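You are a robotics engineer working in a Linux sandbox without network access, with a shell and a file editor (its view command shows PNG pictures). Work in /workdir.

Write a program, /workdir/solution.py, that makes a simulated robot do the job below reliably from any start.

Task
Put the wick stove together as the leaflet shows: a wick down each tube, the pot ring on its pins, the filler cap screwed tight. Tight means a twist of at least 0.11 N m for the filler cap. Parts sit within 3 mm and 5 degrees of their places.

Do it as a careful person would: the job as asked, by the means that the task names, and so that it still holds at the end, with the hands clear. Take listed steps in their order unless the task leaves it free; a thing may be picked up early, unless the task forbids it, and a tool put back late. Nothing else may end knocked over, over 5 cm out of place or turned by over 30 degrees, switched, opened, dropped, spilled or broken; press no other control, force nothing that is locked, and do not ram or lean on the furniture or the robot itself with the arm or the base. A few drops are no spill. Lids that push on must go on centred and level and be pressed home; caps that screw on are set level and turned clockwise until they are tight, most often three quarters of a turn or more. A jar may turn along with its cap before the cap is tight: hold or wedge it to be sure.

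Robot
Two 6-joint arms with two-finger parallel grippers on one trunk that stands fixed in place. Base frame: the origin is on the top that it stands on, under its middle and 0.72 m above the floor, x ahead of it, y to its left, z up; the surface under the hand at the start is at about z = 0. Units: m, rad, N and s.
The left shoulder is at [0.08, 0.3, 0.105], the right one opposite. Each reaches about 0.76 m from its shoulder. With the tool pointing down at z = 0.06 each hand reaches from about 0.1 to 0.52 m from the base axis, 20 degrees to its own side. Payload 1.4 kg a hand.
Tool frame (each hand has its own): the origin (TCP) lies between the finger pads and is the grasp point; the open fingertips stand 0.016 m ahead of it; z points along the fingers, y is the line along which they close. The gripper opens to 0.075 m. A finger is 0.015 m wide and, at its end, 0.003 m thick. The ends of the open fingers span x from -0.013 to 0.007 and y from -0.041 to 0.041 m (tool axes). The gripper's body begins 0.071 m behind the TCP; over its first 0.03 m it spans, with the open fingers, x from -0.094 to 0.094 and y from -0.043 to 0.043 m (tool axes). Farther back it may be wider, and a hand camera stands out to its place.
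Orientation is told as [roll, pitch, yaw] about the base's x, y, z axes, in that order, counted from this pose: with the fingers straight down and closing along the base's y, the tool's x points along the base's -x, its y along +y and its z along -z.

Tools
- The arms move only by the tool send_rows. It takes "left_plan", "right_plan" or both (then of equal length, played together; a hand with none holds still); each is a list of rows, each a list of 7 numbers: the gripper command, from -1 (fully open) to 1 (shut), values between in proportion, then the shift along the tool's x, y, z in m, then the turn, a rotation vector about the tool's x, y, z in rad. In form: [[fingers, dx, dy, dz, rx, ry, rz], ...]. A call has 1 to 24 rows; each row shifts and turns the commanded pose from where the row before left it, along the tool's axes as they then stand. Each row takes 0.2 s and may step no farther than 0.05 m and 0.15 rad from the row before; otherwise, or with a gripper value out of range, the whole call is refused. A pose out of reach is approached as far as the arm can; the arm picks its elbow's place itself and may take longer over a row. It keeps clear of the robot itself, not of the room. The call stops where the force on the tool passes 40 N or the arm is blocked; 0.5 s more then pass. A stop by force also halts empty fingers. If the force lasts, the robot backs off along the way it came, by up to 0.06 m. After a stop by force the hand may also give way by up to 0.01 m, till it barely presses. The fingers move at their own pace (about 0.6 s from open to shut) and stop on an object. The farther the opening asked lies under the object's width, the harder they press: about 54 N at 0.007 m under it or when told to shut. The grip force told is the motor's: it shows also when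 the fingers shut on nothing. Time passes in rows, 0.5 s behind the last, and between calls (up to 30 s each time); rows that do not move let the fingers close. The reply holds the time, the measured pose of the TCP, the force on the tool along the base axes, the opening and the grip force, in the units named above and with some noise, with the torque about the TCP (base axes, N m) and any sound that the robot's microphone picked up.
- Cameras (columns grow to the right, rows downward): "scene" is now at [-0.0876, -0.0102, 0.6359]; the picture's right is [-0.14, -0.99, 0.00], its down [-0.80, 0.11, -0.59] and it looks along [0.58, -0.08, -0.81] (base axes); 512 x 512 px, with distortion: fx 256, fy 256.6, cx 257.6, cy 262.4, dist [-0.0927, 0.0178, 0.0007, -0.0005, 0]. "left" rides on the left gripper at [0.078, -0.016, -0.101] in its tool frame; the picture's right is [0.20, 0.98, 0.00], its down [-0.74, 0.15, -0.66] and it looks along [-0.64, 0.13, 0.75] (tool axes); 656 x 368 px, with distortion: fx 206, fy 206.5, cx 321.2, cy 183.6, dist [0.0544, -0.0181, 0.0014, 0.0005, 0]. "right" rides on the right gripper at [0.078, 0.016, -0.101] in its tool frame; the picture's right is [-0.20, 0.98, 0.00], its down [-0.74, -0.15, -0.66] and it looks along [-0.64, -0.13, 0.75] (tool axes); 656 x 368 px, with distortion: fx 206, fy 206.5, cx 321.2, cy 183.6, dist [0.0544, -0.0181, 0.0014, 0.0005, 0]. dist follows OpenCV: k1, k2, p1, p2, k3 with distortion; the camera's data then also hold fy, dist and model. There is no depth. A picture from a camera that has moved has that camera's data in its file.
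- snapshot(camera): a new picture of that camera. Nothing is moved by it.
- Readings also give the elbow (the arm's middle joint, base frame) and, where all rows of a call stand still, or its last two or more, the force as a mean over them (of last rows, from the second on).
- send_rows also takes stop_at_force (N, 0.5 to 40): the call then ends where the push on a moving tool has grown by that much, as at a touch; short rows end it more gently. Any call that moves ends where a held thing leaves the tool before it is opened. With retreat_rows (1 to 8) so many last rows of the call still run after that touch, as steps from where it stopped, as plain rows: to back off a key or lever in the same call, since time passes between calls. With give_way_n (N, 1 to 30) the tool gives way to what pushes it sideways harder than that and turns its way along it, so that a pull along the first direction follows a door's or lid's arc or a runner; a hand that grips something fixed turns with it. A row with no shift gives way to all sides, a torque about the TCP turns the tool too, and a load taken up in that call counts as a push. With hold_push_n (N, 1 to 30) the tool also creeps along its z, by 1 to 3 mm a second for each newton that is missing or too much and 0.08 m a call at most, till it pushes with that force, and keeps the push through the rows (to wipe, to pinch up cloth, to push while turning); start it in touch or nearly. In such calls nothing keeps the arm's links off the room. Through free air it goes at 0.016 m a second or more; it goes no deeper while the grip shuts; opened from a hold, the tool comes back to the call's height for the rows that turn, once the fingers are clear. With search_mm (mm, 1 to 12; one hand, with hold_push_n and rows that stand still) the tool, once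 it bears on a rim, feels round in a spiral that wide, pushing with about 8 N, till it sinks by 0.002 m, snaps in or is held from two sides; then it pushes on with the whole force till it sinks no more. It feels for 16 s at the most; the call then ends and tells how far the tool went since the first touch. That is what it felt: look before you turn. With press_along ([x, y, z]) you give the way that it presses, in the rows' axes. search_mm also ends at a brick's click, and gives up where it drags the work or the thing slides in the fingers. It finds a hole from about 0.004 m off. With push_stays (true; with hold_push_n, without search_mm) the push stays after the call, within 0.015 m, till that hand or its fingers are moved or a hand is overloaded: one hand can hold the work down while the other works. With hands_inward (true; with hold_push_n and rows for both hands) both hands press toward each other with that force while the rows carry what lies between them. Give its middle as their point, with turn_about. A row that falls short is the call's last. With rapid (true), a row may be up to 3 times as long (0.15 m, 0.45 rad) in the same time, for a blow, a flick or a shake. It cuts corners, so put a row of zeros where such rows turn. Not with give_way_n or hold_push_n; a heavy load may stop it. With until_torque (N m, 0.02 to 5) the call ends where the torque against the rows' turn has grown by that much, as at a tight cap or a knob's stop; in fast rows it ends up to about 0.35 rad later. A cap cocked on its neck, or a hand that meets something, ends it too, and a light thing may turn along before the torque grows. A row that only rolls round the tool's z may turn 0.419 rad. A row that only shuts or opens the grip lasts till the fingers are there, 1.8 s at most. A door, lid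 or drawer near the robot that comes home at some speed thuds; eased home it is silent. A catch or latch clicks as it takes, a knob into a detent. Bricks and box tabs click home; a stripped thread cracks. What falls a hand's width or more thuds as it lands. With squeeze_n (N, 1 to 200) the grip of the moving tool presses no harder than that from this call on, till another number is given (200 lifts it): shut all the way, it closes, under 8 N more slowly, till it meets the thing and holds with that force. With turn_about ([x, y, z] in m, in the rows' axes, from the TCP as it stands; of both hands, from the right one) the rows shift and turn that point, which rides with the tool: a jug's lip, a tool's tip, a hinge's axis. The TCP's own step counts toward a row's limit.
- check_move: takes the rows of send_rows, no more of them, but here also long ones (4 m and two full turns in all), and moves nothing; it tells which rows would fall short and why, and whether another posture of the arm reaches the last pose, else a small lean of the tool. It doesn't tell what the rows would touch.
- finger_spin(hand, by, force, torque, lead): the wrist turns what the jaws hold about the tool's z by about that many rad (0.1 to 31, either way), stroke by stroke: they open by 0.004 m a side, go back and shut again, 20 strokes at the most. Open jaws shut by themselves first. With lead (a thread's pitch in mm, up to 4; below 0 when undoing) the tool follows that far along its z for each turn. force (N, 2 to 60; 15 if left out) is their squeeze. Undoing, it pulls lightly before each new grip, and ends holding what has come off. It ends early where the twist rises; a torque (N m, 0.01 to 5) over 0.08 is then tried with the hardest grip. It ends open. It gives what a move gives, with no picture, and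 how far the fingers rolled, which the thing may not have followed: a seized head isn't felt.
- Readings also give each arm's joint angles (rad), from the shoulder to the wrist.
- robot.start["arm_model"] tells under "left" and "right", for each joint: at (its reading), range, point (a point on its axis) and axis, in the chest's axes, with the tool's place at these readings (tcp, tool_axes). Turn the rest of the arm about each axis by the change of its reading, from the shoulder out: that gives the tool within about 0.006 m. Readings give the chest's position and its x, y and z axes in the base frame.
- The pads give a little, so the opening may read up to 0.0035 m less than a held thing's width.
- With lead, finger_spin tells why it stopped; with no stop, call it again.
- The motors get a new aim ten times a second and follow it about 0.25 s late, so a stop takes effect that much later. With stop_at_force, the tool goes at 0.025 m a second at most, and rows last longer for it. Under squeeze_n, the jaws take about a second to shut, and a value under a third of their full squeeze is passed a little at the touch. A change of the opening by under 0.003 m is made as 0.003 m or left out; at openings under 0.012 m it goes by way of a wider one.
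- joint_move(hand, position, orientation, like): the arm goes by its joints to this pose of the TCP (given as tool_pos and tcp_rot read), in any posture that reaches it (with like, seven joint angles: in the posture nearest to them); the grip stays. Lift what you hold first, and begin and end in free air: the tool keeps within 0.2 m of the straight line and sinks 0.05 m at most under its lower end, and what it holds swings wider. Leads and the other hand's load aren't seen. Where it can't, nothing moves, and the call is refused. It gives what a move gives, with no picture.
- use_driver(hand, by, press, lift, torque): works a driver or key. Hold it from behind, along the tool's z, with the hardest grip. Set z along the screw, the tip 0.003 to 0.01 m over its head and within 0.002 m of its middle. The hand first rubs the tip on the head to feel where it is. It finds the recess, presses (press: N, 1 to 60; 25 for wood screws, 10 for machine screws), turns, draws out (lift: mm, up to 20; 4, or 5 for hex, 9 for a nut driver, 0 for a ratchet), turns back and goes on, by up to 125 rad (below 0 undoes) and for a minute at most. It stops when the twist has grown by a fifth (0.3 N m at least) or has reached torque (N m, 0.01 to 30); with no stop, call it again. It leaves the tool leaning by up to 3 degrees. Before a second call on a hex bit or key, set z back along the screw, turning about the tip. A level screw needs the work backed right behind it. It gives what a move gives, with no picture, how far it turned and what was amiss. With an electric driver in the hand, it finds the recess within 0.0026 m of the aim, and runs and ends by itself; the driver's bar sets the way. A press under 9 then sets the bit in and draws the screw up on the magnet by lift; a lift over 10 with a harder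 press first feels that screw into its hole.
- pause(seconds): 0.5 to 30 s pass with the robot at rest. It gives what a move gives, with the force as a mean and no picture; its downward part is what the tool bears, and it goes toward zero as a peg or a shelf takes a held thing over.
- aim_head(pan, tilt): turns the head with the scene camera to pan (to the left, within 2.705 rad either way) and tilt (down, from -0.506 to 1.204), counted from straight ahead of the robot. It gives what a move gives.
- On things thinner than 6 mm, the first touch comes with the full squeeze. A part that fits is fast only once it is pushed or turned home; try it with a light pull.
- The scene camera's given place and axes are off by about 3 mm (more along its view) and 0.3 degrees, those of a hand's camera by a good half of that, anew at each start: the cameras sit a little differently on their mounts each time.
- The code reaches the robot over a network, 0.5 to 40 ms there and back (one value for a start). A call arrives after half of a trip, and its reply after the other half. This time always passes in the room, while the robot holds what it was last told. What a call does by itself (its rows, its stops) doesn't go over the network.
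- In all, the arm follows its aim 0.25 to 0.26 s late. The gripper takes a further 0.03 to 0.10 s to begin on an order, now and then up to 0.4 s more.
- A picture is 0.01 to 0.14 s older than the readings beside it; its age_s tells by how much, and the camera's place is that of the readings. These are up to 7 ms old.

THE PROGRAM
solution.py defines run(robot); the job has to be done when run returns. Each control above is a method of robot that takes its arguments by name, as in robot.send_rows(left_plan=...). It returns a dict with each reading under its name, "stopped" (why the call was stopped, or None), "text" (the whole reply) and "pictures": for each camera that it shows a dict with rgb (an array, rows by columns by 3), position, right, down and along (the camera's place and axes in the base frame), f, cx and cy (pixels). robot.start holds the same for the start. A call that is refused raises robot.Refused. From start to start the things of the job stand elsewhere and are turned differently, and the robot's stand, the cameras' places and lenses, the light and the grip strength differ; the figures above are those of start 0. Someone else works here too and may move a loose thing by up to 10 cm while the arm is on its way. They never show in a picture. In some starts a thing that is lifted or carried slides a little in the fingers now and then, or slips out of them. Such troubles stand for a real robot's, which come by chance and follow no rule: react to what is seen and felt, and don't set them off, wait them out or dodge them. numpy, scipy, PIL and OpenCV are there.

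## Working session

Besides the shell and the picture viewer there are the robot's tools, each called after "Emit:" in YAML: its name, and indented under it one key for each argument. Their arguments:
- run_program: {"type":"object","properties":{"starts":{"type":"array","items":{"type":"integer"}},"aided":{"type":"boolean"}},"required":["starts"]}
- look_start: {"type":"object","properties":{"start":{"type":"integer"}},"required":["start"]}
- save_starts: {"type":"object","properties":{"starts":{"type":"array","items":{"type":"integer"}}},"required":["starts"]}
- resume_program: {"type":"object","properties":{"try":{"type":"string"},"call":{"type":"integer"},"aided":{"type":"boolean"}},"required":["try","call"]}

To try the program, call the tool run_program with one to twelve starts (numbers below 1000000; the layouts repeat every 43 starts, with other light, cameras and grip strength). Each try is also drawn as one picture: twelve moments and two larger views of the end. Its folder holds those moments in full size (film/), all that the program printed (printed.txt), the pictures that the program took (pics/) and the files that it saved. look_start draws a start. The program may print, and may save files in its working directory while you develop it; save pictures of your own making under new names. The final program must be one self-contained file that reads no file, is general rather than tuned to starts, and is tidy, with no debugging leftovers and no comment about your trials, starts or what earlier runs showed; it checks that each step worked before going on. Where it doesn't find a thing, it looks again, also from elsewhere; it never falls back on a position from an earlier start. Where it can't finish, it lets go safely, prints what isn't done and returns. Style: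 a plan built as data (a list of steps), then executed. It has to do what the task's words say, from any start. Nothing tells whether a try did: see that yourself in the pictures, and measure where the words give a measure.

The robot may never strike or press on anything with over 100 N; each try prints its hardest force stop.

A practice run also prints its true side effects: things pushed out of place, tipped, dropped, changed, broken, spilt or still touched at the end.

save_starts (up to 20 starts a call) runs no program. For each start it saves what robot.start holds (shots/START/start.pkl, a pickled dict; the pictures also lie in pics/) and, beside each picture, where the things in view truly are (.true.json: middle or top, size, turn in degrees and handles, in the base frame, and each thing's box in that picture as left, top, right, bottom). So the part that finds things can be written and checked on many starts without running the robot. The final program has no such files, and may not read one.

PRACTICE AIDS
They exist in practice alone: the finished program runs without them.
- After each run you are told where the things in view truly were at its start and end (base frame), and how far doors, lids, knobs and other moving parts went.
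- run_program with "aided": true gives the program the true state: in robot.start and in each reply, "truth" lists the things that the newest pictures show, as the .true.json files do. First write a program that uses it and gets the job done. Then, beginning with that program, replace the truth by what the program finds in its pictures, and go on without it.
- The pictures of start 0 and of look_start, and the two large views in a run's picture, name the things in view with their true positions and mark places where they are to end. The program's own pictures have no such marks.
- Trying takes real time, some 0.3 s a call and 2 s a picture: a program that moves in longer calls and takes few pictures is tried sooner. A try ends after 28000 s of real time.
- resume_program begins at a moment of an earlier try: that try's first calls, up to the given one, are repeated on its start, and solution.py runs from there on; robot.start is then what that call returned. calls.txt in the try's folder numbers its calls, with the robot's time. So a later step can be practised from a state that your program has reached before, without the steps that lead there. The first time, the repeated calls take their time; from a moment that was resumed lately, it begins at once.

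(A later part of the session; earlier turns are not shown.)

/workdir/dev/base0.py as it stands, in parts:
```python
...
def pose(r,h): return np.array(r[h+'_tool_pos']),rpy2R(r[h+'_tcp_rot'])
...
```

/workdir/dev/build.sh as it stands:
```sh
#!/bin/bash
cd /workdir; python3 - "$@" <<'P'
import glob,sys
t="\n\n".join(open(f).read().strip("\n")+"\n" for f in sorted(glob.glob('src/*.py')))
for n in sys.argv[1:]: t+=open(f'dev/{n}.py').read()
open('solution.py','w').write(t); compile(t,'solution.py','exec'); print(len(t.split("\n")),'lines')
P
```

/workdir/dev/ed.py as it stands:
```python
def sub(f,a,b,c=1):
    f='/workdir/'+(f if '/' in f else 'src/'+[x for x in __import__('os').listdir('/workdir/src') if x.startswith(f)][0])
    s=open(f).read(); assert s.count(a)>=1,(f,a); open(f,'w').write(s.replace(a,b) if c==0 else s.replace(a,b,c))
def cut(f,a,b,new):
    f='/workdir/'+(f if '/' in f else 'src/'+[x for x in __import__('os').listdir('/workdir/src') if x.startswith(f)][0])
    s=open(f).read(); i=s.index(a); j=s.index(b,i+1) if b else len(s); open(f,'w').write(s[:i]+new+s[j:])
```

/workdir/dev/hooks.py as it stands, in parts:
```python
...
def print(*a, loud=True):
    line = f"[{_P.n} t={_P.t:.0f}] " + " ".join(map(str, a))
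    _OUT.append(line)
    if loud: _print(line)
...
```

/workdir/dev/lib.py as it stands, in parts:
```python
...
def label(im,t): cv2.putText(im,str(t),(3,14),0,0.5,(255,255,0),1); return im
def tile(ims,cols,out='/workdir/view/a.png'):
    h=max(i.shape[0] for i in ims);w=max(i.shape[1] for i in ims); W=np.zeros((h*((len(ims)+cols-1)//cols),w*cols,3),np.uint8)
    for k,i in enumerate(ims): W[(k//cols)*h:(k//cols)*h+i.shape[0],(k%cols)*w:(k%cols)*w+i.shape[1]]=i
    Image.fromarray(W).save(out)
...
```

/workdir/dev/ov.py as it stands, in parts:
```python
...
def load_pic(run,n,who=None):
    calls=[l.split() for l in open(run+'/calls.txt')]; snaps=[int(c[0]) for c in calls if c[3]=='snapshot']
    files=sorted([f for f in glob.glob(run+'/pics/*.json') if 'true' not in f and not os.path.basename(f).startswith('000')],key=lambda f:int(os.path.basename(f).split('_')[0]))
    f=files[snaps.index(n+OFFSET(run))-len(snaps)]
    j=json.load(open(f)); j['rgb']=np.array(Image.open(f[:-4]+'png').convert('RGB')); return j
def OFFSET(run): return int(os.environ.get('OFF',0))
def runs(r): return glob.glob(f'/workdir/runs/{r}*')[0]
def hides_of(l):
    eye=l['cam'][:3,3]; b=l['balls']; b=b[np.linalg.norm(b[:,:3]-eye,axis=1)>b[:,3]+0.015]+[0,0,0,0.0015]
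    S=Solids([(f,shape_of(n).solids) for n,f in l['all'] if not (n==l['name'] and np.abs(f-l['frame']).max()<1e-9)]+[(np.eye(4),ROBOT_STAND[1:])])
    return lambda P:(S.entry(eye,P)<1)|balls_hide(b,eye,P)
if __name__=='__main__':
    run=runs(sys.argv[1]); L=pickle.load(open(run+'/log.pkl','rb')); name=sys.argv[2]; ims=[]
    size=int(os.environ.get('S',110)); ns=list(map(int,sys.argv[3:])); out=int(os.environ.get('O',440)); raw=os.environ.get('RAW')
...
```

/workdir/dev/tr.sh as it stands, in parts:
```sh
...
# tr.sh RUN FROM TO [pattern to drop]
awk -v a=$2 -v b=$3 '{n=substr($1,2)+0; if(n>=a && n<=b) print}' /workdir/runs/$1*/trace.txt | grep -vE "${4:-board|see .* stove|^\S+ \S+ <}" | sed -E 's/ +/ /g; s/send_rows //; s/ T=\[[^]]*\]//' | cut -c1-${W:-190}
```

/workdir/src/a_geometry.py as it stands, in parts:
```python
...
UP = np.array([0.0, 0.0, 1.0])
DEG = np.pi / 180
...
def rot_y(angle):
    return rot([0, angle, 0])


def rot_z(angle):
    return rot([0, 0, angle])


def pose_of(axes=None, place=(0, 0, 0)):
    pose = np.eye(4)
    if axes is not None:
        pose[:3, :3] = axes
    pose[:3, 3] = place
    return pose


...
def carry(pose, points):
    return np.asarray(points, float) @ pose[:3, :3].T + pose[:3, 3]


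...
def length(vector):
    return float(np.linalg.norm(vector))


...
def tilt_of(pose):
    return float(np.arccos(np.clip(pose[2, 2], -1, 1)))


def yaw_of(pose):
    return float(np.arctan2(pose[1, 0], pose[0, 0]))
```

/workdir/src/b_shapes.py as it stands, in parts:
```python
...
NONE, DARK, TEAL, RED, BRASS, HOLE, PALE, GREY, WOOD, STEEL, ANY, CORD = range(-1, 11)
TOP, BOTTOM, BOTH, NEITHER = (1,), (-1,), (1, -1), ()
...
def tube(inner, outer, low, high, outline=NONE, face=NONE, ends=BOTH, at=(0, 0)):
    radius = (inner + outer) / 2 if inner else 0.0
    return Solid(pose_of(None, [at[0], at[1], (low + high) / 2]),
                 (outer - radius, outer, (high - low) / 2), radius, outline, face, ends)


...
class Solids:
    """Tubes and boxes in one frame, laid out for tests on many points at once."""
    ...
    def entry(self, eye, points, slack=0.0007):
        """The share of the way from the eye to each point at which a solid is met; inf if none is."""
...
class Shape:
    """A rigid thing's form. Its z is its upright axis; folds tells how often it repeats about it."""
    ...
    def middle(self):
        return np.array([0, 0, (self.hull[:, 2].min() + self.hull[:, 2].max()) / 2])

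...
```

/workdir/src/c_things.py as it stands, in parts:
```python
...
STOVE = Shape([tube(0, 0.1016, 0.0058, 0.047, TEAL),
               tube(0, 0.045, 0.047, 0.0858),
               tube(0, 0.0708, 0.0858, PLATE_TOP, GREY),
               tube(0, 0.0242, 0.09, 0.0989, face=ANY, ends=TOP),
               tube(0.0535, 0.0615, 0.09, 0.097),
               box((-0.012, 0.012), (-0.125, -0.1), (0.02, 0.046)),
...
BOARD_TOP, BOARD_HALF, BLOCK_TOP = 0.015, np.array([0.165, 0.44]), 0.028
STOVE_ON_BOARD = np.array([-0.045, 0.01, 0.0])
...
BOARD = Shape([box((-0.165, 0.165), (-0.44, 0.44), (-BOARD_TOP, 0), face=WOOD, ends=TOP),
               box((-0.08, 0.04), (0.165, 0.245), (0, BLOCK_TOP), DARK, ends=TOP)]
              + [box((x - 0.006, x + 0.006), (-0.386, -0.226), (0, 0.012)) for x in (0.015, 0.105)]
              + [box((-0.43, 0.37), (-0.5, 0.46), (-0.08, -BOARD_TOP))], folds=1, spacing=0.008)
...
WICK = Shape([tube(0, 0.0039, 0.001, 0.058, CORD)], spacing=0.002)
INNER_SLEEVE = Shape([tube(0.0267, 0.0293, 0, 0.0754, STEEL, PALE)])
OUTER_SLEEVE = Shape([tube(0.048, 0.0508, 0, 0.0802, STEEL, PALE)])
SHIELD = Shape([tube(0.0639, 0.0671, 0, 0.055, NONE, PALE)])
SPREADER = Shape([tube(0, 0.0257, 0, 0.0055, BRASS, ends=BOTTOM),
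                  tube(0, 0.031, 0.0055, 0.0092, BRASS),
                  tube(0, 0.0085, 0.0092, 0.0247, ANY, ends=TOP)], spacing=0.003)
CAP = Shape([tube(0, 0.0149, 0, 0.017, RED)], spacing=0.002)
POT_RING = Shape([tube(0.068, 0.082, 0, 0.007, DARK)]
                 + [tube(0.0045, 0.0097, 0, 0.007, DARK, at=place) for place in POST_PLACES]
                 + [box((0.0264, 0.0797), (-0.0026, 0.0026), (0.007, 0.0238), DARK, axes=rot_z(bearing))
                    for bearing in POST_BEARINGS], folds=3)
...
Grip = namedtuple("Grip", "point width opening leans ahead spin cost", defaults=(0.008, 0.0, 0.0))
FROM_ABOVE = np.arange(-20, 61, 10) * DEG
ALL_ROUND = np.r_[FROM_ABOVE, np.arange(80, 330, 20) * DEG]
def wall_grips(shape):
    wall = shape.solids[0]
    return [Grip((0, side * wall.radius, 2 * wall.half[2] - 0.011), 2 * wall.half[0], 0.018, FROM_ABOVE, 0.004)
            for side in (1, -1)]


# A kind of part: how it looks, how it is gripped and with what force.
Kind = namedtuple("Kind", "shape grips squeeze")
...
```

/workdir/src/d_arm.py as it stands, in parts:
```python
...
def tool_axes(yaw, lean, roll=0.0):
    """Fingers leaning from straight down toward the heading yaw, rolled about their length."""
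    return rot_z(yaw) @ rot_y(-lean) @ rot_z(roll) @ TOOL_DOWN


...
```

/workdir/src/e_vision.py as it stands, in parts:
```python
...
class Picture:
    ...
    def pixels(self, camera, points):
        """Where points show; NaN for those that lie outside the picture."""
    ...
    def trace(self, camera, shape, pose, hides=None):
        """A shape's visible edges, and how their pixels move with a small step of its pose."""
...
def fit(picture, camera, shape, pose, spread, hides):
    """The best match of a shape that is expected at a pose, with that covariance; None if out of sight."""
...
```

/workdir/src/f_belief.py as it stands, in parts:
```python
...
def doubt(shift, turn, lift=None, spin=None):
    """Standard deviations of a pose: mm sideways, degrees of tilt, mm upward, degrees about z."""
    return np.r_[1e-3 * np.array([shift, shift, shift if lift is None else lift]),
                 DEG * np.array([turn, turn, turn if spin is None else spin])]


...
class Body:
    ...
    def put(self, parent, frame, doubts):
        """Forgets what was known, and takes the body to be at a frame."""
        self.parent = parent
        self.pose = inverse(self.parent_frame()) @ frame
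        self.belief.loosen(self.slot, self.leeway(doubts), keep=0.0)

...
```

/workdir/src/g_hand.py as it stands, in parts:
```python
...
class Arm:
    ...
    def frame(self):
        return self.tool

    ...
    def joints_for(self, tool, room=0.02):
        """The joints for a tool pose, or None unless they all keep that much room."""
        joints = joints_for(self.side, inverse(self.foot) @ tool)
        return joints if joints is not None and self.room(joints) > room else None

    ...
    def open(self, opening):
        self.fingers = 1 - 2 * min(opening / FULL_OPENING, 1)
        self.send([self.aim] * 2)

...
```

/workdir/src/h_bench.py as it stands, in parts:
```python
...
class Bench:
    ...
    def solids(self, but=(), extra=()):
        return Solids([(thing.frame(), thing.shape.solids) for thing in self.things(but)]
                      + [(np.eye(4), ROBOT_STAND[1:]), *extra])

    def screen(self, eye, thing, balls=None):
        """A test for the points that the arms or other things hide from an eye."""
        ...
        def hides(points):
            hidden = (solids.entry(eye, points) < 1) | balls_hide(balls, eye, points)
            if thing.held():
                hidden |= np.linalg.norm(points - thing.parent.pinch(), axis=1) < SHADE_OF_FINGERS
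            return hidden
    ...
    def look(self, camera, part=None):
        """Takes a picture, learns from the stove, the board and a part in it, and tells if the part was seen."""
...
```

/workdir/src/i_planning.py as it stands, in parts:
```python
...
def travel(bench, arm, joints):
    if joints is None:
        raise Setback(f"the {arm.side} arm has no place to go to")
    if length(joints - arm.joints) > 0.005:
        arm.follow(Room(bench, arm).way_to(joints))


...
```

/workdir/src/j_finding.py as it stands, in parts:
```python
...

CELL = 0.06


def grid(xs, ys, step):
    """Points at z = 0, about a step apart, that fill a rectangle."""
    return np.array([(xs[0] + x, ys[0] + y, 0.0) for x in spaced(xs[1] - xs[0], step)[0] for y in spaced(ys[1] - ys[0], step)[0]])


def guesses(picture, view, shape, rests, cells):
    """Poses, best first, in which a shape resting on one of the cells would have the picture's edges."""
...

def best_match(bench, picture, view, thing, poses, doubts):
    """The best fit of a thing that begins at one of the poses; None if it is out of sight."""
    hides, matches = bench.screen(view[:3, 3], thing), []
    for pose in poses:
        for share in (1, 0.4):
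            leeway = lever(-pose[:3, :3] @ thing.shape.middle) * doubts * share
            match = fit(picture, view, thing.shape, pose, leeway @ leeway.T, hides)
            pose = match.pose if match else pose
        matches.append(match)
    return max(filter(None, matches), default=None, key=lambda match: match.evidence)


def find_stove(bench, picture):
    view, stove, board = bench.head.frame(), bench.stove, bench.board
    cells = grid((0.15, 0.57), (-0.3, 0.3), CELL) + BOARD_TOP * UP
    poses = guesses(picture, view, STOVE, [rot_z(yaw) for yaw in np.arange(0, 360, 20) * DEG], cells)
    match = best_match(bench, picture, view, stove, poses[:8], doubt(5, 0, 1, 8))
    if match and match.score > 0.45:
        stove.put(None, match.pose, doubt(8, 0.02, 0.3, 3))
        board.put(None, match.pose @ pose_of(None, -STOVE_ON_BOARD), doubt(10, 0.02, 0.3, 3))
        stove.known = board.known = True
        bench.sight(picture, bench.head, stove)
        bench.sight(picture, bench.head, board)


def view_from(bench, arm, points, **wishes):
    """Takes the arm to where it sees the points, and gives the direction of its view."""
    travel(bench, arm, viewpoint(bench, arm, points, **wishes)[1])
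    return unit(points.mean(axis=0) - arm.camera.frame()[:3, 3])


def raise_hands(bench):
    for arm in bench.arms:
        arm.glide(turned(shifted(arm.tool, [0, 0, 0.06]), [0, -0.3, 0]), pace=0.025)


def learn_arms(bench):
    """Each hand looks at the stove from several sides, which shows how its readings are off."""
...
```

```bash
cd /workdir && cat > dev/t.py <<'E'
from ed import *
sub('j_','''        stove.put(None, match.pose, doubt(8, 0.02, 0.3, 3))
        board.put(None, match.pose @ pose_of(None, -STOVE_ON_BOARD), doubt(10, 0.02, 0.3, 3))
''','''        stove.put(None, pose_of(rot_z(yaw_of(match.pose)), [*match.pose[:2, 3], BOARD_TOP]), doubt(8, 0.02, 0.3, 3))
        board.put(None, stove.frame() @ pose_of(None, -STOVE_ON_BOARD), doubt(10, 0.02, 0.3, 3))
''')
sub('j_','CELL = 0.06\n','''CELL = 0.06
PATCHES = [((x - 0.17, x + 0.17), (y - 0.15, y + 0.15)) for y in (0.34, 0.13, -0.34, -0.13) for x in (-0.13, 0.17)]
''')
open('/workdir/src/j_finding.py','a').write('''

def surface(bench, places):
    """The tops of the table, the board and the stove at places in the board's frame."""
    places, sky = carry(bench.board.frame(), places) - UP, bench.board.middle() + 100 * UP
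    shares = bench.solids(bench.parts).entry(sky, places)
    return (sky + shares[:, None] * (places - sky))[shares < 1]
''')
E
cd dev && python3 t.py && cd .. && cat > dev/sv.py <<'E'


def run(robot):
    bench = Bench(robot)
    find_stove(bench, bench.first_picture)
    raise_hands(bench)
    learn_arms(bench)
    bench.look(bench.head)
    for xs, ys in PATCHES:
        arm = bench.arms[int(ys[0] + ys[1] < 0)]
        if arm.side == "right" and ys[0] < -0.4 and xs[0] < -0.1:
            travel(bench, arm.partner, arm.partner.joints_for(pose_of(tool_axes(0, 0.5), [0.35, 0.3, 0.22])))
        points = surface(bench, grid(np.array(xs) + [0.03, -0.03], np.array(ys) + [0.03, -0.03], 0.06)) + 0.02 * UP
        view_from(bench, arm, points, near=0.26)
        bench.look(arm.camera)
        print("PATCH", xs, ys, loud=False)
E
dev/build.sh sv hooks
```

```text
1539 lines
```

Emit:
run_program:
  starts: [1,6,12,16,36,39]
  aided: true

```text
start 1: the program ran to its end; ended at 88 s after 40 calls; force stops 0; side effects: none; picture: runs/020_start1/film.png
truly, at the start (base frame, m): waxed wick middle [0.3, 0.295, 0.044], turned -90.0 degrees; waxed wick middle [0.34, 0.295, 0.044], turned -90.0 degrees; waxed wick middle [0.38, 0.295, 0.044], turned -90.0 degrees; waxed wick middle [0.3, 0.255, 0.044], turned -90.0 degrees; waxed wick middle [0.34, 0.255, 0.044], turned -90.0 degrees; waxed wick middle [0.38, 0.255, 0.044], turned -90.0 degrees; inner sleeve middle [0.585, 0.153, 0.029], turned -94.0 degrees; outer sleeve middle [0.177, 0.359, 0.052], turned -111.0 degrees; wind shield middle [0.402, 0.41, 0.043], turned 41.0 degrees; flame spreader middle [0.215, -0.236, 0.028], turned -131.0 degrees; pot ring middle [0.42, -0.236, 0.039],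 turned -90.0 degrees; filler cap middle [0.145, -0.144, 0.009], turned -111.0 degrees; wick board middle [0.36, 0.07, 0.022], turned -90.0 degrees; stove tank middle [0.315, 0.059, 0.111], turned -90.0 degrees; wick stove leaflet middle [0.628, -0.19, 0.133], turned -90.0 degrees
truly, at the end (base frame, m): waxed wick middle [0.3, 0.295, 0.044], turned -90.0 degrees; waxed wick middle [0.34, 0.295, 0.044], turned -90.0 degrees; waxed wick middle [0.38, 0.295, 0.044], turned -90.0 degrees; waxed wick middle [0.3, 0.255, 0.044], turned -90.0 degrees; waxed wick middle [0.34, 0.255, 0.044], turned -90.0 degrees; waxed wick middle [0.38, 0.255, 0.044], turned -90.0 degrees; inner sleeve middle [0.585, 0.153, 0.029], turned -94.0 degrees; outer sleeve middle [0.177, 0.359, 0.052], turned -111.0 degrees; wind shield middle [0.402, 0.41, 0.043], turned 41.0 degrees; flame spreader middle [0.215, -0.236, 0.028], turned -131.0 degrees; pot ring middle [0.42, -0.236, 0.039], turned -90.0 degrees; filler cap middle [0.145, -0.144, 0.009], turned -111.0 degrees; stove tank middle [0.315, 0.059, 0.111], turned -90.0 degrees; wick board middle [0.36, 0.07, 0.022], turned -90.0 degrees; wick stove leaflet middle [0.628, -0.19, 0.133], turned -90.0 degrees
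[40 t=88] finished; cpu 17

start 6: the program ran to its end; ended at 94 s after 42 calls; force stops 0; side effects: none; picture: runs/020_start6/film.png
truly, at the start (base frame, m): waxed wick middle [0.3, 0.195, 0.044], turned -90.0 degrees; waxed wick middle [0.34, 0.195, 0.044], turned -90.0 degrees; waxed wick middle [0.38, 0.195, 0.044], turned -90.0 degrees; waxed wick middle [0.3, 0.155, 0.044], turned -90.0 degrees; waxed wick middle [0.34, 0.155, 0.044], turned -90.0 degrees; waxed wick middle [0.38, 0.155, 0.044], turned -90.0 degrees; inner sleeve middle [0.581, 0.01, 0.029], turned 87.0 degrees; outer sleeve middle [0.207, 0.189, 0.055], turned 38.0 degrees; wind shield middle [0.534, 0.351, 0.039], turned 77.0 degrees; flame spreader middle [0.232, -0.41, 0.028], turned -102.0 degrees; pot ring middle [0.42, -0.336, 0.039], turned -90.0 degrees; filler cap middle [0.174, -0.195, 0.015], turned -99.0 degrees; wick stove leaflet middle [0.628, -0.29, 0.133], turned -90.0 degrees; stove tank middle [0.315, -0.041, 0.111], turned -90.0 degrees; wick board middle [0.36, -0.03, 0.022], turned -90.0 degrees
truly, at the end (base frame, m): waxed wick middle [0.3, 0.195, 0.044], turned -90.0 degrees; waxed wick middle [0.34, 0.195, 0.044], turned -90.0 degrees; waxed wick middle [0.38, 0.195, 0.044], turned -90.0 degrees; waxed wick middle [0.3, 0.155, 0.044], turned -90.0 degrees; waxed wick middle [0.34, 0.155, 0.044], turned -90.0 degrees; waxed wick middle [0.38, 0.155, 0.044], turned -90.0 degrees; inner sleeve middle [0.581, 0.01, 0.029], turned 87.0 degrees; outer sleeve middle [0.207, 0.189, 0.055], turned 38.0 degrees; wind shield middle [0.534, 0.351, 0.039], turned 77.0 degrees; flame spreader middle [0.232, -0.41, 0.028], turned -102.0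 degrees; pot ring middle [0.42, -0.336, 0.039], turned -90.0 degrees; filler cap middle [0.174, -0.195, 0.015], turned -99.0 degrees; stove tank middle [0.315, -0.041, 0.111], turned -90.0 degrees; wick board middle [0.36, -0.03, 0.022], turned -90.0 degrees; wick stove leaflet middle [0.628, -0.29, 0.133], turned -90.0 degrees
[42 t=94] finished; cpu 16

start 12: the program ran to its end; ended at 89 s after 40 calls; force stops 0; side effects: none; picture: runs/020_start12/film.png
truly, at the start (base frame, m): waxed wick middle [0.3, 0.295, 0.044], turned -90.0 degrees; waxed wick middle [0.34, 0.295, 0.044], turned -90.0 degrees; waxed wick middle [0.38, 0.295, 0.044], turned -90.0 degrees; waxed wick middle [0.3, 0.255, 0.044], turned -90.0 degrees; waxed wick middle [0.34, 0.255, 0.044], turned -90.0 degrees; waxed wick middle [0.38, 0.255, 0.044], turned -90.0 degrees; inner sleeve middle [0.474, 0.31, 0.053], turned -115.0 degrees; outer sleeve middle [0.182, 0.334, 0.053], turned 38.0 degrees; wind shield middle [0.498, 0.461, 0.041], turned 124.0 degrees; flame spreader middle [0.174, -0.191, 0.02], turned -102.0 degrees; pot ring middle [0.42, -0.236, 0.039], turned -90.0 degrees; filler cap middle [0.283, -0.201, 0.024], turned -84.0 degrees; wick board middle [0.36, 0.07, 0.022], turned -90.0 degrees; stove tank middle [0.315, 0.059, 0.111], turned -90.0 degrees; wick stove leaflet middle [0.628, -0.19, 0.133], turned -90.0 degrees
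truly, at the end (base frame, m): waxed wick middle [0.3, 0.295, 0.044], turned -90.0 degrees; waxed wick middle [0.34, 0.295, 0.044], turned -90.0 degrees; waxed wick middle [0.38, 0.295, 0.044], turned -90.0 degrees; waxed wick middle [0.3, 0.255, 0.044], turned -90.0 degrees; waxed wick middle [0.34, 0.255, 0.044], turned -90.0 degrees; waxed wick middle [0.38, 0.255, 0.044], turned -90.0 degrees; inner sleeve middle [0.474, 0.31, 0.053], turned -115.0 degrees; outer sleeve middle [0.182, 0.334, 0.053], turned 38.0 degrees; wind shield middle [0.498, 0.461, 0.041], turned 124.0 degrees; flame spreader middle [0.174, -0.191, 0.02], turned -102.0 degrees; pot ring middle [0.42, -0.236, 0.039], turned -90.0 degrees; filler cap middle [0.283, -0.201, 0.024], turned -84.0 degrees; wick stove leaflet middle [0.628, -0.19, 0.133], turned -90.0 degrees; stove tank middle [0.315, 0.059, 0.111], turned -90.0 degrees; wick board middle [0.36, 0.07, 0.022], turned -90.0 degrees
[40 t=89] finished; cpu 16

start 16: the program ran to its end; ended at 84 s after 39 calls; force stops 0; side effects: none; picture: runs/020_start16/film.png
truly, at the start (base frame, m): waxed wick middle [0.3, 0.195, 0.044], turned -90.0 degrees; waxed wick middle [0.34, 0.195, 0.044], turned -90.0 degrees; waxed wick middle [0.38, 0.195, 0.044], turned -90.0 degrees; waxed wick middle [0.34, 0.155, 0.044], turned -90.0 degrees; waxed wick middle [0.38, 0.155, 0.044], turned -90.0 degrees; inner sleeve middle [0.487, 0.043, 0.053], turned -105.0 degrees; outer sleeve middle [0.278, 0.374, 0.055], turned -101.0 degrees; wind shield middle [0.467, 0.35, 0.043], turned -45.0 degrees; pot ring middle [0.42, -0.336, 0.039], turned -90.0 degrees; filler cap middle [0.183, -0.185, 0.016], turned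 5.0 degrees; wick stove leaflet middle [0.628, -0.29, 0.133], turned -90.0 degrees; stove tank middle [0.315, -0.041, 0.111], turned -90.0 degrees; wick board middle [0.36, -0.03, 0.022], turned -90.0 degrees
truly, at the end (base frame, m): waxed wick middle [0.3, 0.195, 0.044], turned -90.0 degrees; waxed wick middle [0.34, 0.195, 0.044], turned -90.0 degrees; waxed wick middle [0.38, 0.195, 0.044], turned -90.0 degrees; waxed wick middle [0.3, 0.155, 0.044], turned -90.0 degrees; waxed wick middle [0.34, 0.155, 0.044], turned -90.0 degrees; waxed wick middle [0.38, 0.155, 0.044], turned -90.0 degrees; inner sleeve middle [0.487, 0.043, 0.053], turned -105.0 degrees; outer sleeve middle [0.278, 0.374, 0.055], turned -101.0 degrees; wind shield middle [0.467, 0.35, 0.043], turned -45.0 degrees; flame spreader middle [0.18, -0.401, 0.022], turned -170.0 degrees; pot ring middle [0.42, -0.336, 0.039], turned -90.0 degrees; filler cap middle [0.183, -0.185, 0.016], turned 5.0 degrees; wick stove leaflet middle [0.628, -0.29, 0.133], turned -90.0 degrees; stove tank middle [0.315, -0.041, 0.111], turned -90.0 degrees; wick board middle [0.36, -0.03, 0.022], turned -90.0 degrees
[39 t=84] finished; cpu 15

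start 36: the program ran to its end; ended at 90 s after 42 calls; force stops 0; side effects: none; picture: runs/020_start36/film.png
truly, at the start (base frame, m): waxed wick middle [0.3, 0.295, 0.044], turned -90.0 degrees; waxed wick middle [0.34, 0.295, 0.044], turned -90.0 degrees; waxed wick middle [0.38, 0.295, 0.044], turned -90.0 degrees; waxed wick middle [0.3, 0.255, 0.044], turned -90.0 degrees; waxed wick middle [0.34, 0.255, 0.044], turned -90.0 degrees; waxed wick middle [0.38, 0.255, 0.044], turned -90.0 degrees; inner sleeve middle [0.497, 0.074, 0.053], turned 30.0 degrees; outer sleeve middle [0.237, 0.379, 0.055], turned -114.0 degrees; wind shield middle [0.513, 0.426, 0.043], turned 164.0 degrees; flame spreader middle [0.185, -0.246, 0.024], turned -169.0 degrees; pot ring middle [0.42, -0.236, 0.039], turned -90.0 degrees; filler cap middle [0.183, -0.129, 0.016], turned -176.0 degrees; wick board middle [0.36, 0.07, 0.022], turned -90.0 degrees; stove tank middle [0.315, 0.059, 0.111], turned -90.0 degrees; wick stove leaflet middle [0.628, -0.19, 0.133], turned -90.0 degrees
truly, at the end (base frame, m): waxed wick middle [0.3, 0.295, 0.044], turned -90.0 degrees; waxed wick middle [0.34, 0.295, 0.044], turned -90.0 degrees; waxed wick middle [0.38, 0.295, 0.044], turned -90.0 degrees; waxed wick middle [0.3, 0.255, 0.044], turned -90.0 degrees; waxed wick middle [0.34, 0.255, 0.044], turned -90.0 degrees; waxed wick middle [0.38, 0.255, 0.044], turned -90.0 degrees; inner sleeve middle [0.497, 0.074, 0.053], turned 30.0 degrees; outer sleeve middle [0.237, 0.379, 0.055], turned -114.0 degrees; wind shield middle [0.513, 0.426, 0.043], turned 164.0 degrees; flame spreader middle [0.185, -0.246, 0.024], turned -169.0 degrees; pot ring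 middle [0.42, -0.236, 0.039], turned -90.0 degrees; filler cap middle [0.183, -0.129, 0.016], turned -176.0 degrees; stove tank middle [0.315, 0.059, 0.111], turned -90.0 degrees; wick stove leaflet middle [0.628, -0.19, 0.133], turned -90.0 degrees; wick board middle [0.36, 0.07, 0.022], turned -90.0 degrees
[42 t=90] finished; cpu 16

start 39: the program ran to its end; ended at 98 s after 42 calls; force stops 0; side effects: none; picture: runs/020_start39/film.png
truly, at the start (base frame, m): waxed wick middle [0.3, 0.295, 0.044], turned -90.0 degrees; waxed wick middle [0.34, 0.295, 0.044], turned -90.0 degrees; waxed wick middle [0.38, 0.295, 0.044], turned -90.0 degrees; waxed wick middle [0.3, 0.255, 0.044], turned -90.0 degrees; waxed wick middle [0.34, 0.255, 0.044], turned -90.0 degrees; waxed wick middle [0.38, 0.255, 0.044], turned -90.0 degrees; inner sleeve middle [0.47, 0.037, 0.053], turned 167.0 degrees; outer sleeve middle [0.278, 0.423, 0.055], turned -23.0 degrees; wind shield middle [0.541, 0.231, 0.04], turned -73.0 degrees; flame spreader middle [0.186, -0.176, 0.024], turned -143.0 degrees; pot ring middle [0.42, -0.236, 0.039], turned -90.0 degrees; filler cap middle [0.28, -0.103, 0.024], turned 84.0 degrees; wick board middle [0.36, 0.07, 0.022], turned -90.0 degrees; stove tank middle [0.315, 0.059, 0.111], turned -90.0 degrees; wick stove leaflet middle [0.63, -0.199, 0.133], turned -91.0 degrees
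truly, at the end (base frame, m): waxed wick middle [0.3, 0.295, 0.044], turned -90.0 degrees; waxed wick middle [0.34, 0.295, 0.044], turned -90.0 degrees; waxed wick middle [0.38, 0.295, 0.044], turned -90.0 degrees; waxed wick middle [0.3, 0.255, 0.044], turned -90.0 degrees; waxed wick middle [0.34, 0.255, 0.044], turned -90.0 degrees; waxed wick middle [0.38, 0.255, 0.044], turned -90.0 degrees; inner sleeve middle [0.47, 0.037, 0.053], turned 167.0 degrees; outer sleeve middle [0.278, 0.423, 0.055], turned -23.0 degrees; wind shield middle [0.541, 0.231, 0.04], turned -73.0 degrees; flame spreader middle [0.186, -0.176, 0.024], turned -143.0 degrees; pot ring middle [0.42, -0.236, 0.039], turned -90.0 degrees; filler cap middle [0.28, -0.103, 0.024], turned 84.0 degrees; stove tank middle [0.315, 0.059, 0.111], turned -90.0 degrees; wick board middle [0.36, 0.07, 0.022], turned -90.0 degrees; wick stove leaflet middle [0.63, -0.199, 0.133], turned -91.0 degrees
[42 t=98] finished; cpu 17
```

```bash
cd /workdir/dev && cat > pat.py <<'E'
from ov import *
def patch_views(run):
    L=pickle.load(open(run+'/log.pkl','rb')); ns=[int(l[1:].split()[0]) for l in open(run+'/trace.txt') if 'PATCH' in l]
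    return [([l for l in L if l['n']==n][-1],load_pic(run,n)) for n in ns]
if __name__=='__main__':
    tile([label(cv2.resize(s['rgb'][::-1,::-1].copy(),None,fx=0.75,fy=0.75,interpolation=cv2.INTER_AREA),l['who']) for l,s in patch_views(runs(sys.argv[1]))],3)
E
python3 pat.py 020_start1/ 2>/dev/null || python3 - <<'E'
print("fail")
E
```

```text
fail
```

View /workdir/view/a.png

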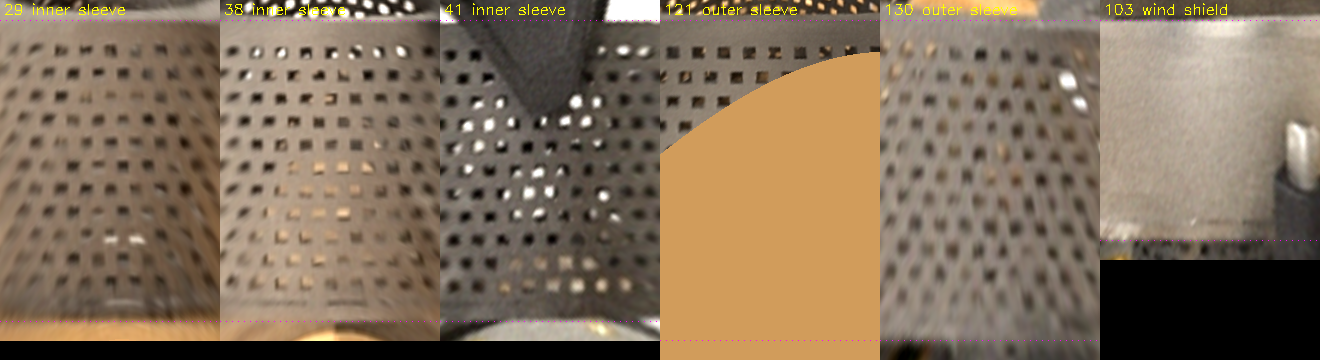

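```bash
cd /workdir/dev && sed -i "s#def runs(r): return glob.glob(f'/workdir/runs/{r}\*')\[0\]#def runs(r): return sorted(glob.glob(f'/workdir/runs/{r}*'),key=len)[0]#" ov.py && python3 pat.py 020_start1
```

```text
(no output)
```

View /workdir/view/a.png

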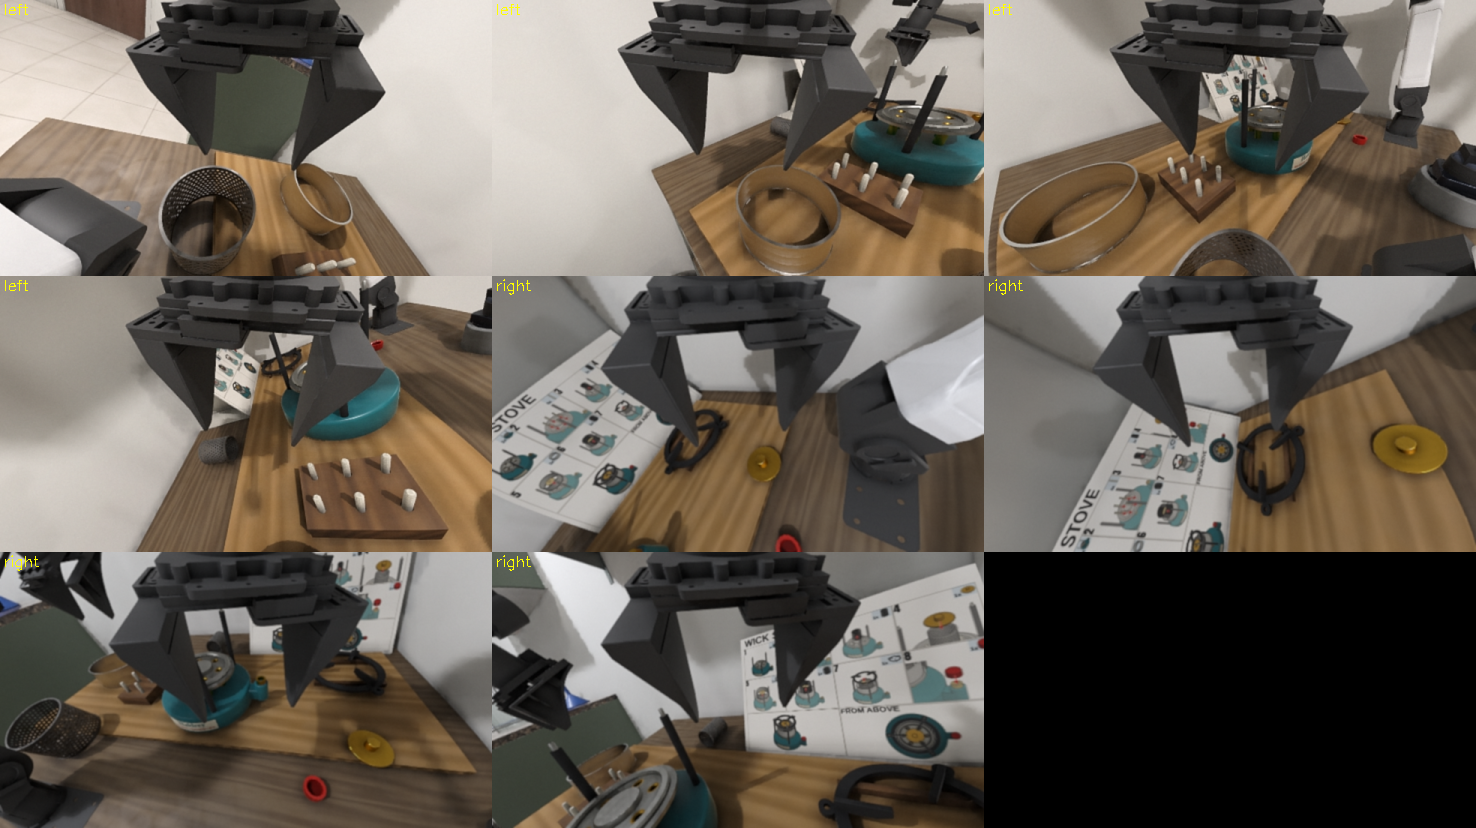

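```bash
cd /workdir/dev && cat > t.py <<'E'
from ed import *
sub('j_','def best_match(bench, picture, view, thing, poses, doubts):','def best_match(picture, view, shape, poses, doubts, hides):')
sub('j_','''    hides, matches = bench.screen(view[:3, 3], thing), []
''','''    matches = []
''')
sub('j_','thing.shape.middle','shape.middle'); sub('j_','fit(picture, view, thing.shape','fit(picture, view, shape'); sub('j_','best fit of a thing','best fit of a shape')
sub('j_','best_match(bench, picture, view, stove, poses[:8], doubt(5, 0, 1, 8))','best_match(picture, view, STOVE, poses[:8], doubt(5, 0, 1, 8), bench.screen(view[:3, 3], stove))')
sub('c_','CAP = Shape([tube(0, 0.0149, 0, 0.017, RED)], spacing=0.002)','CAP = Shape([tube(0, 0.0149, 0, 0.017, RED), tube(0, 0.011, -0.0001, 0, face=DARK, ends=BOTTOM)], spacing=0.002)')
cut('c_','# A kind of part',None,'''def tipped(tilt, count, span=2 * np.pi):
    return [rot_z(yaw) @ rot_y(tilt * DEG) for yaw in np.linspace(0, span, count, endpoint=False)]


# A kind of part: how it looks, how it is gripped and with what force, and the ways that it may rest.
Kind = namedtuple("Kind", "shape grips squeeze rests")
KINDS = {
    "wick": Kind(WICK, [Grip((0, 0, 0.052), 0.0078, 0.02, ALL_ROUND)], 20, tipped(90, 14, np.pi)),
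    "inner sleeve": Kind(INNER_SLEEVE, [Grip((0, 0, 0.062), 0.0586, 0.075, ALL_ROUND)], 25, tipped(0, 1) + tipped(90, 10, np.pi)),
    "flame spreader": Kind(SPREADER, [Grip((0, 0, 0.02), 0.018, 0.034, FROM_ABOVE, 0.011)], 30,
                           tipped(0, 1) + tipped(30, 6) + tipped(150, 6)),
    "wind shield": Kind(SHIELD, wall_grips(SHIELD), 50, tipped(0, 1) + tipped(11, 6)),
    "outer sleeve": Kind(OUTER_SLEEVE, wall_grips(OUTER_SLEEVE), 50, tipped(0, 1) + tipped(14, 6) + tipped(90, 10, np.pi)),
    "pot ring": Kind(POT_RING, [Grip((side * 0.04, 0, 0.015), 0.0052, 0.02, FROM_ABOVE, 0.004, spin)
                                for side, spin in ((1, np.pi / 2), (-1, -np.pi / 2))], 50, tipped(0, 10, 2 * np.pi / 3)),
    "filler cap": Kind(CAP, [Grip((0, 0, 0.011), 0.03, 0.046, ALL_ROUND, 0.011)], 30,
                       tipped(0, 1) + tipped(180, 1) + tipped(40, 6) + tipped(90, 8)),
}
''')
E
python3 t.py && cat > t5.py <<'E'
from pat import *
from multiprocessing import Pool
def one(run):
    out=[]; V=patch_views(run); T={}
    for l,_ in V: T.update({o['name']:o for o in l['truth']})
    for i,(l,shot) in enumerate(V):
        pic=Picture(shot); fr=dict(l['all']); view=l['cam']; l=dict(l,name='x'); hides=hides_of(l)
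        S=Solids([(fr['stove'],STOVE.solids),(fr['board'],BOARD.solids)])
        pl=carry(fr['board'],grid((-0.3,0.36),(-0.5,0.46),CELL))-UP; sky=fr['board'][:3,3]+100*UP; sh=S.entry(sky,pl); cells=(sky+sh[:,None]*(pl-sky))[sh<1]
        cells=cells[(np.linalg.norm(cells-view[:3,3],axis=1)<0.45)&~np.isnan(pic.pixels(view,cells+0.02*UP)[:,0])]; cells=cells[~hides(cells+0.03*UP)]
        for name,kind in KINDS.items():
            if name=='wick' or (len(sys.argv)>2 and sys.argv[2] not in name): continue
            t=time.time(); poses=guesses(pic,view,kind.shape,kind.rests,cells)
            m=best_match(pic,view,kind.shape,poses[:8],doubt(5,8,6),hides)
            if not m: continue
            o=T[name]; c=carry(m.pose,kind.shape.middle+([0,0.009,0] if name=='pot ring' else 0))
            off=carry(fr['stove'],[0,-0.021,0.096])-T['stove tank']['centre']
            tc=np.array(o['centre'])+off; vis=(not np.isnan(pic.pixels(view,tc[None])[0,0])) and not hides(tc[None]+0.02*UP)[0] and length(tc-view[:3,3])<0.43
            out.append(dict(run=run[-7:],i=i,name=name,score=m.score,extent=m.extent,ev=m.evidence,err=length(c-tc),tilt=tilt_of(m.pose)/DEG,ttilt=o['tilt'],vis=vis,t=time.time()-t,pose=m.pose,c=c,dist=length(c-view[:3,3])))
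    return out
if __name__=='__main__':
    R=sum(Pool(2).map(one,sorted(glob.glob(f'/workdir/runs/{sys.argv[1]}*'))),[]); pickle.dump(R,open('/workdir/dev/t5.pkl','wb'))
    for name in KINDS:
        r=[x for x in R if x['name']==name]
        if not r: continue
        f=lambda x:f"{x['score']:.2f}/{x['extent']:.0f}"
        print(name,f"time {np.mean([x['t'] for x in r]):.1f}")
        print('  TRUE ',' '.join(f(x)+(f"(t{x['tilt']:.0f}/{x['ttilt']} {x['run'][-2:]}.{x['i']})" if abs(x['tilt']-x['ttilt'])>10 else '') for x in sorted(r,key=lambda x:-x['score']) if x['err']<0.025))
        print('  FALSE',' '.join(f(x)+f"({x['run'][-2:]}.{x['i']})" for x in sorted([x for x in r if x['err']>=0.025],key=lambda x:-x['score'])[:8]))
        print('  MISS ',' '.join(f(x)+f"({x['run'][-2:]}.{x['i']} e{x['err']*1000:.0f})" for x in r if x['err']>=0.025 and x['vis']))
E
export OMP_NUM_THREADS=1 OPENBLAS_NUM_THREADS=1; time python3 t5.py 020
```

```text
inner sleeve time 1.1
  TRUE  0.74/78 0.74/91 0.66/141 0.62/75 0.57/97 0.57/93 0.56/78 0.56/76 0.51/108 0.46/88
  FALSE 0.86/7(36.6) 0.76/16(16.0) 0.74/42(t6.3) 0.70/46(16.7) 0.63/58(36.3) 0.63/53(t1.2) 0.62/69(t6.6) 0.59/27(t6.0)
  MISS  
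flame spreader time 1.0
  TRUE  0.81/79 0.79/63(t152/26 16.4) 0.77/59 0.77/72 0.72/54 0.69/91 0.68/83(t175/0 t1.6) 0.68/83 0.64/77
  FALSE 0.76/8(16.7) 0.61/9(t6.7) 0.51/12(12.6) 0.46/11(t1.1) 0.46/17(t1.2) 0.45/25(36.6) 0.43/38(16.0) 0.41/20(16.3)
  MISS  
wind shield time 1.3
  TRUE  0.94/195 0.88/85 0.87/182 0.84/102 0.79/142 0.78/194 0.72/193 0.71/183 0.67/179 0.66/157 0.50/118
  FALSE 0.74/196(t6.2) 0.66/116(12.0) 0.62/136(36.2) 0.62/121(39.0) 0.59/72(16.0) 0.52/110(39.2) 0.49/94(t6.0) 0.46/59(12.7)
  MISS  0.66/116(12.0 e366) 0.36/52(t6.1 e135)
outer sleeve time 1.6
  TRUE  0.83/217 0.78/184 0.74/178 0.73/238 0.71/155 0.69/230 0.62/52(t93/0 39.2) 0.58/61(t87/0 36.2) 0.55/106 0.53/151 0.42/77(t96/0 16.0)
  FALSE 0.87/41(36.6) 0.87/79(16.7) 0.84/16(t1.7) 0.79/59(12.2) 0.76/52(12.6) 0.72/62(16.6) 0.69/69(t6.7) 0.63/103(36.3)
  MISS  
pot ring time 1.7
  TRUE  0.64/321 0.64/226 0.64/292 0.63/267 0.62/307 0.61/267 0.60/296 0.58/299 0.58/259 0.57/259 0.56/308 0.55/188 0.54/286 0.53/369 0.47/208 0.33/114
  FALSE 0.50/97(36.1) 0.44/90(36.2) 0.44/80(36.3) 0.38/142(t6.0) 0.36/188(39.2) 0.34/115(t1.2) 0.34/148(39.0) 0.34/135(36.6)
  MISS  
filler cap time 1.0
  TRUE  0.91/27 0.91/31(t34/0 12.4) 0.91/32(t167/180 t1.4) 0.90/44(t51/89 t6.6) 0.88/36 0.86/31 0.85/57 0.84/45
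  FALSE 0.84/12(12.1) 0.60/14(16.7) 0.59/5(39.2) 0.50/28(t1.3) 0.48/7(12.5) 0.43/13(t6.2) 0.43/12(12.2) 0.42/6(t1.5)
  MISS  
real	3m11.567s
user	5m51.583s
sys	0m0.746s
```

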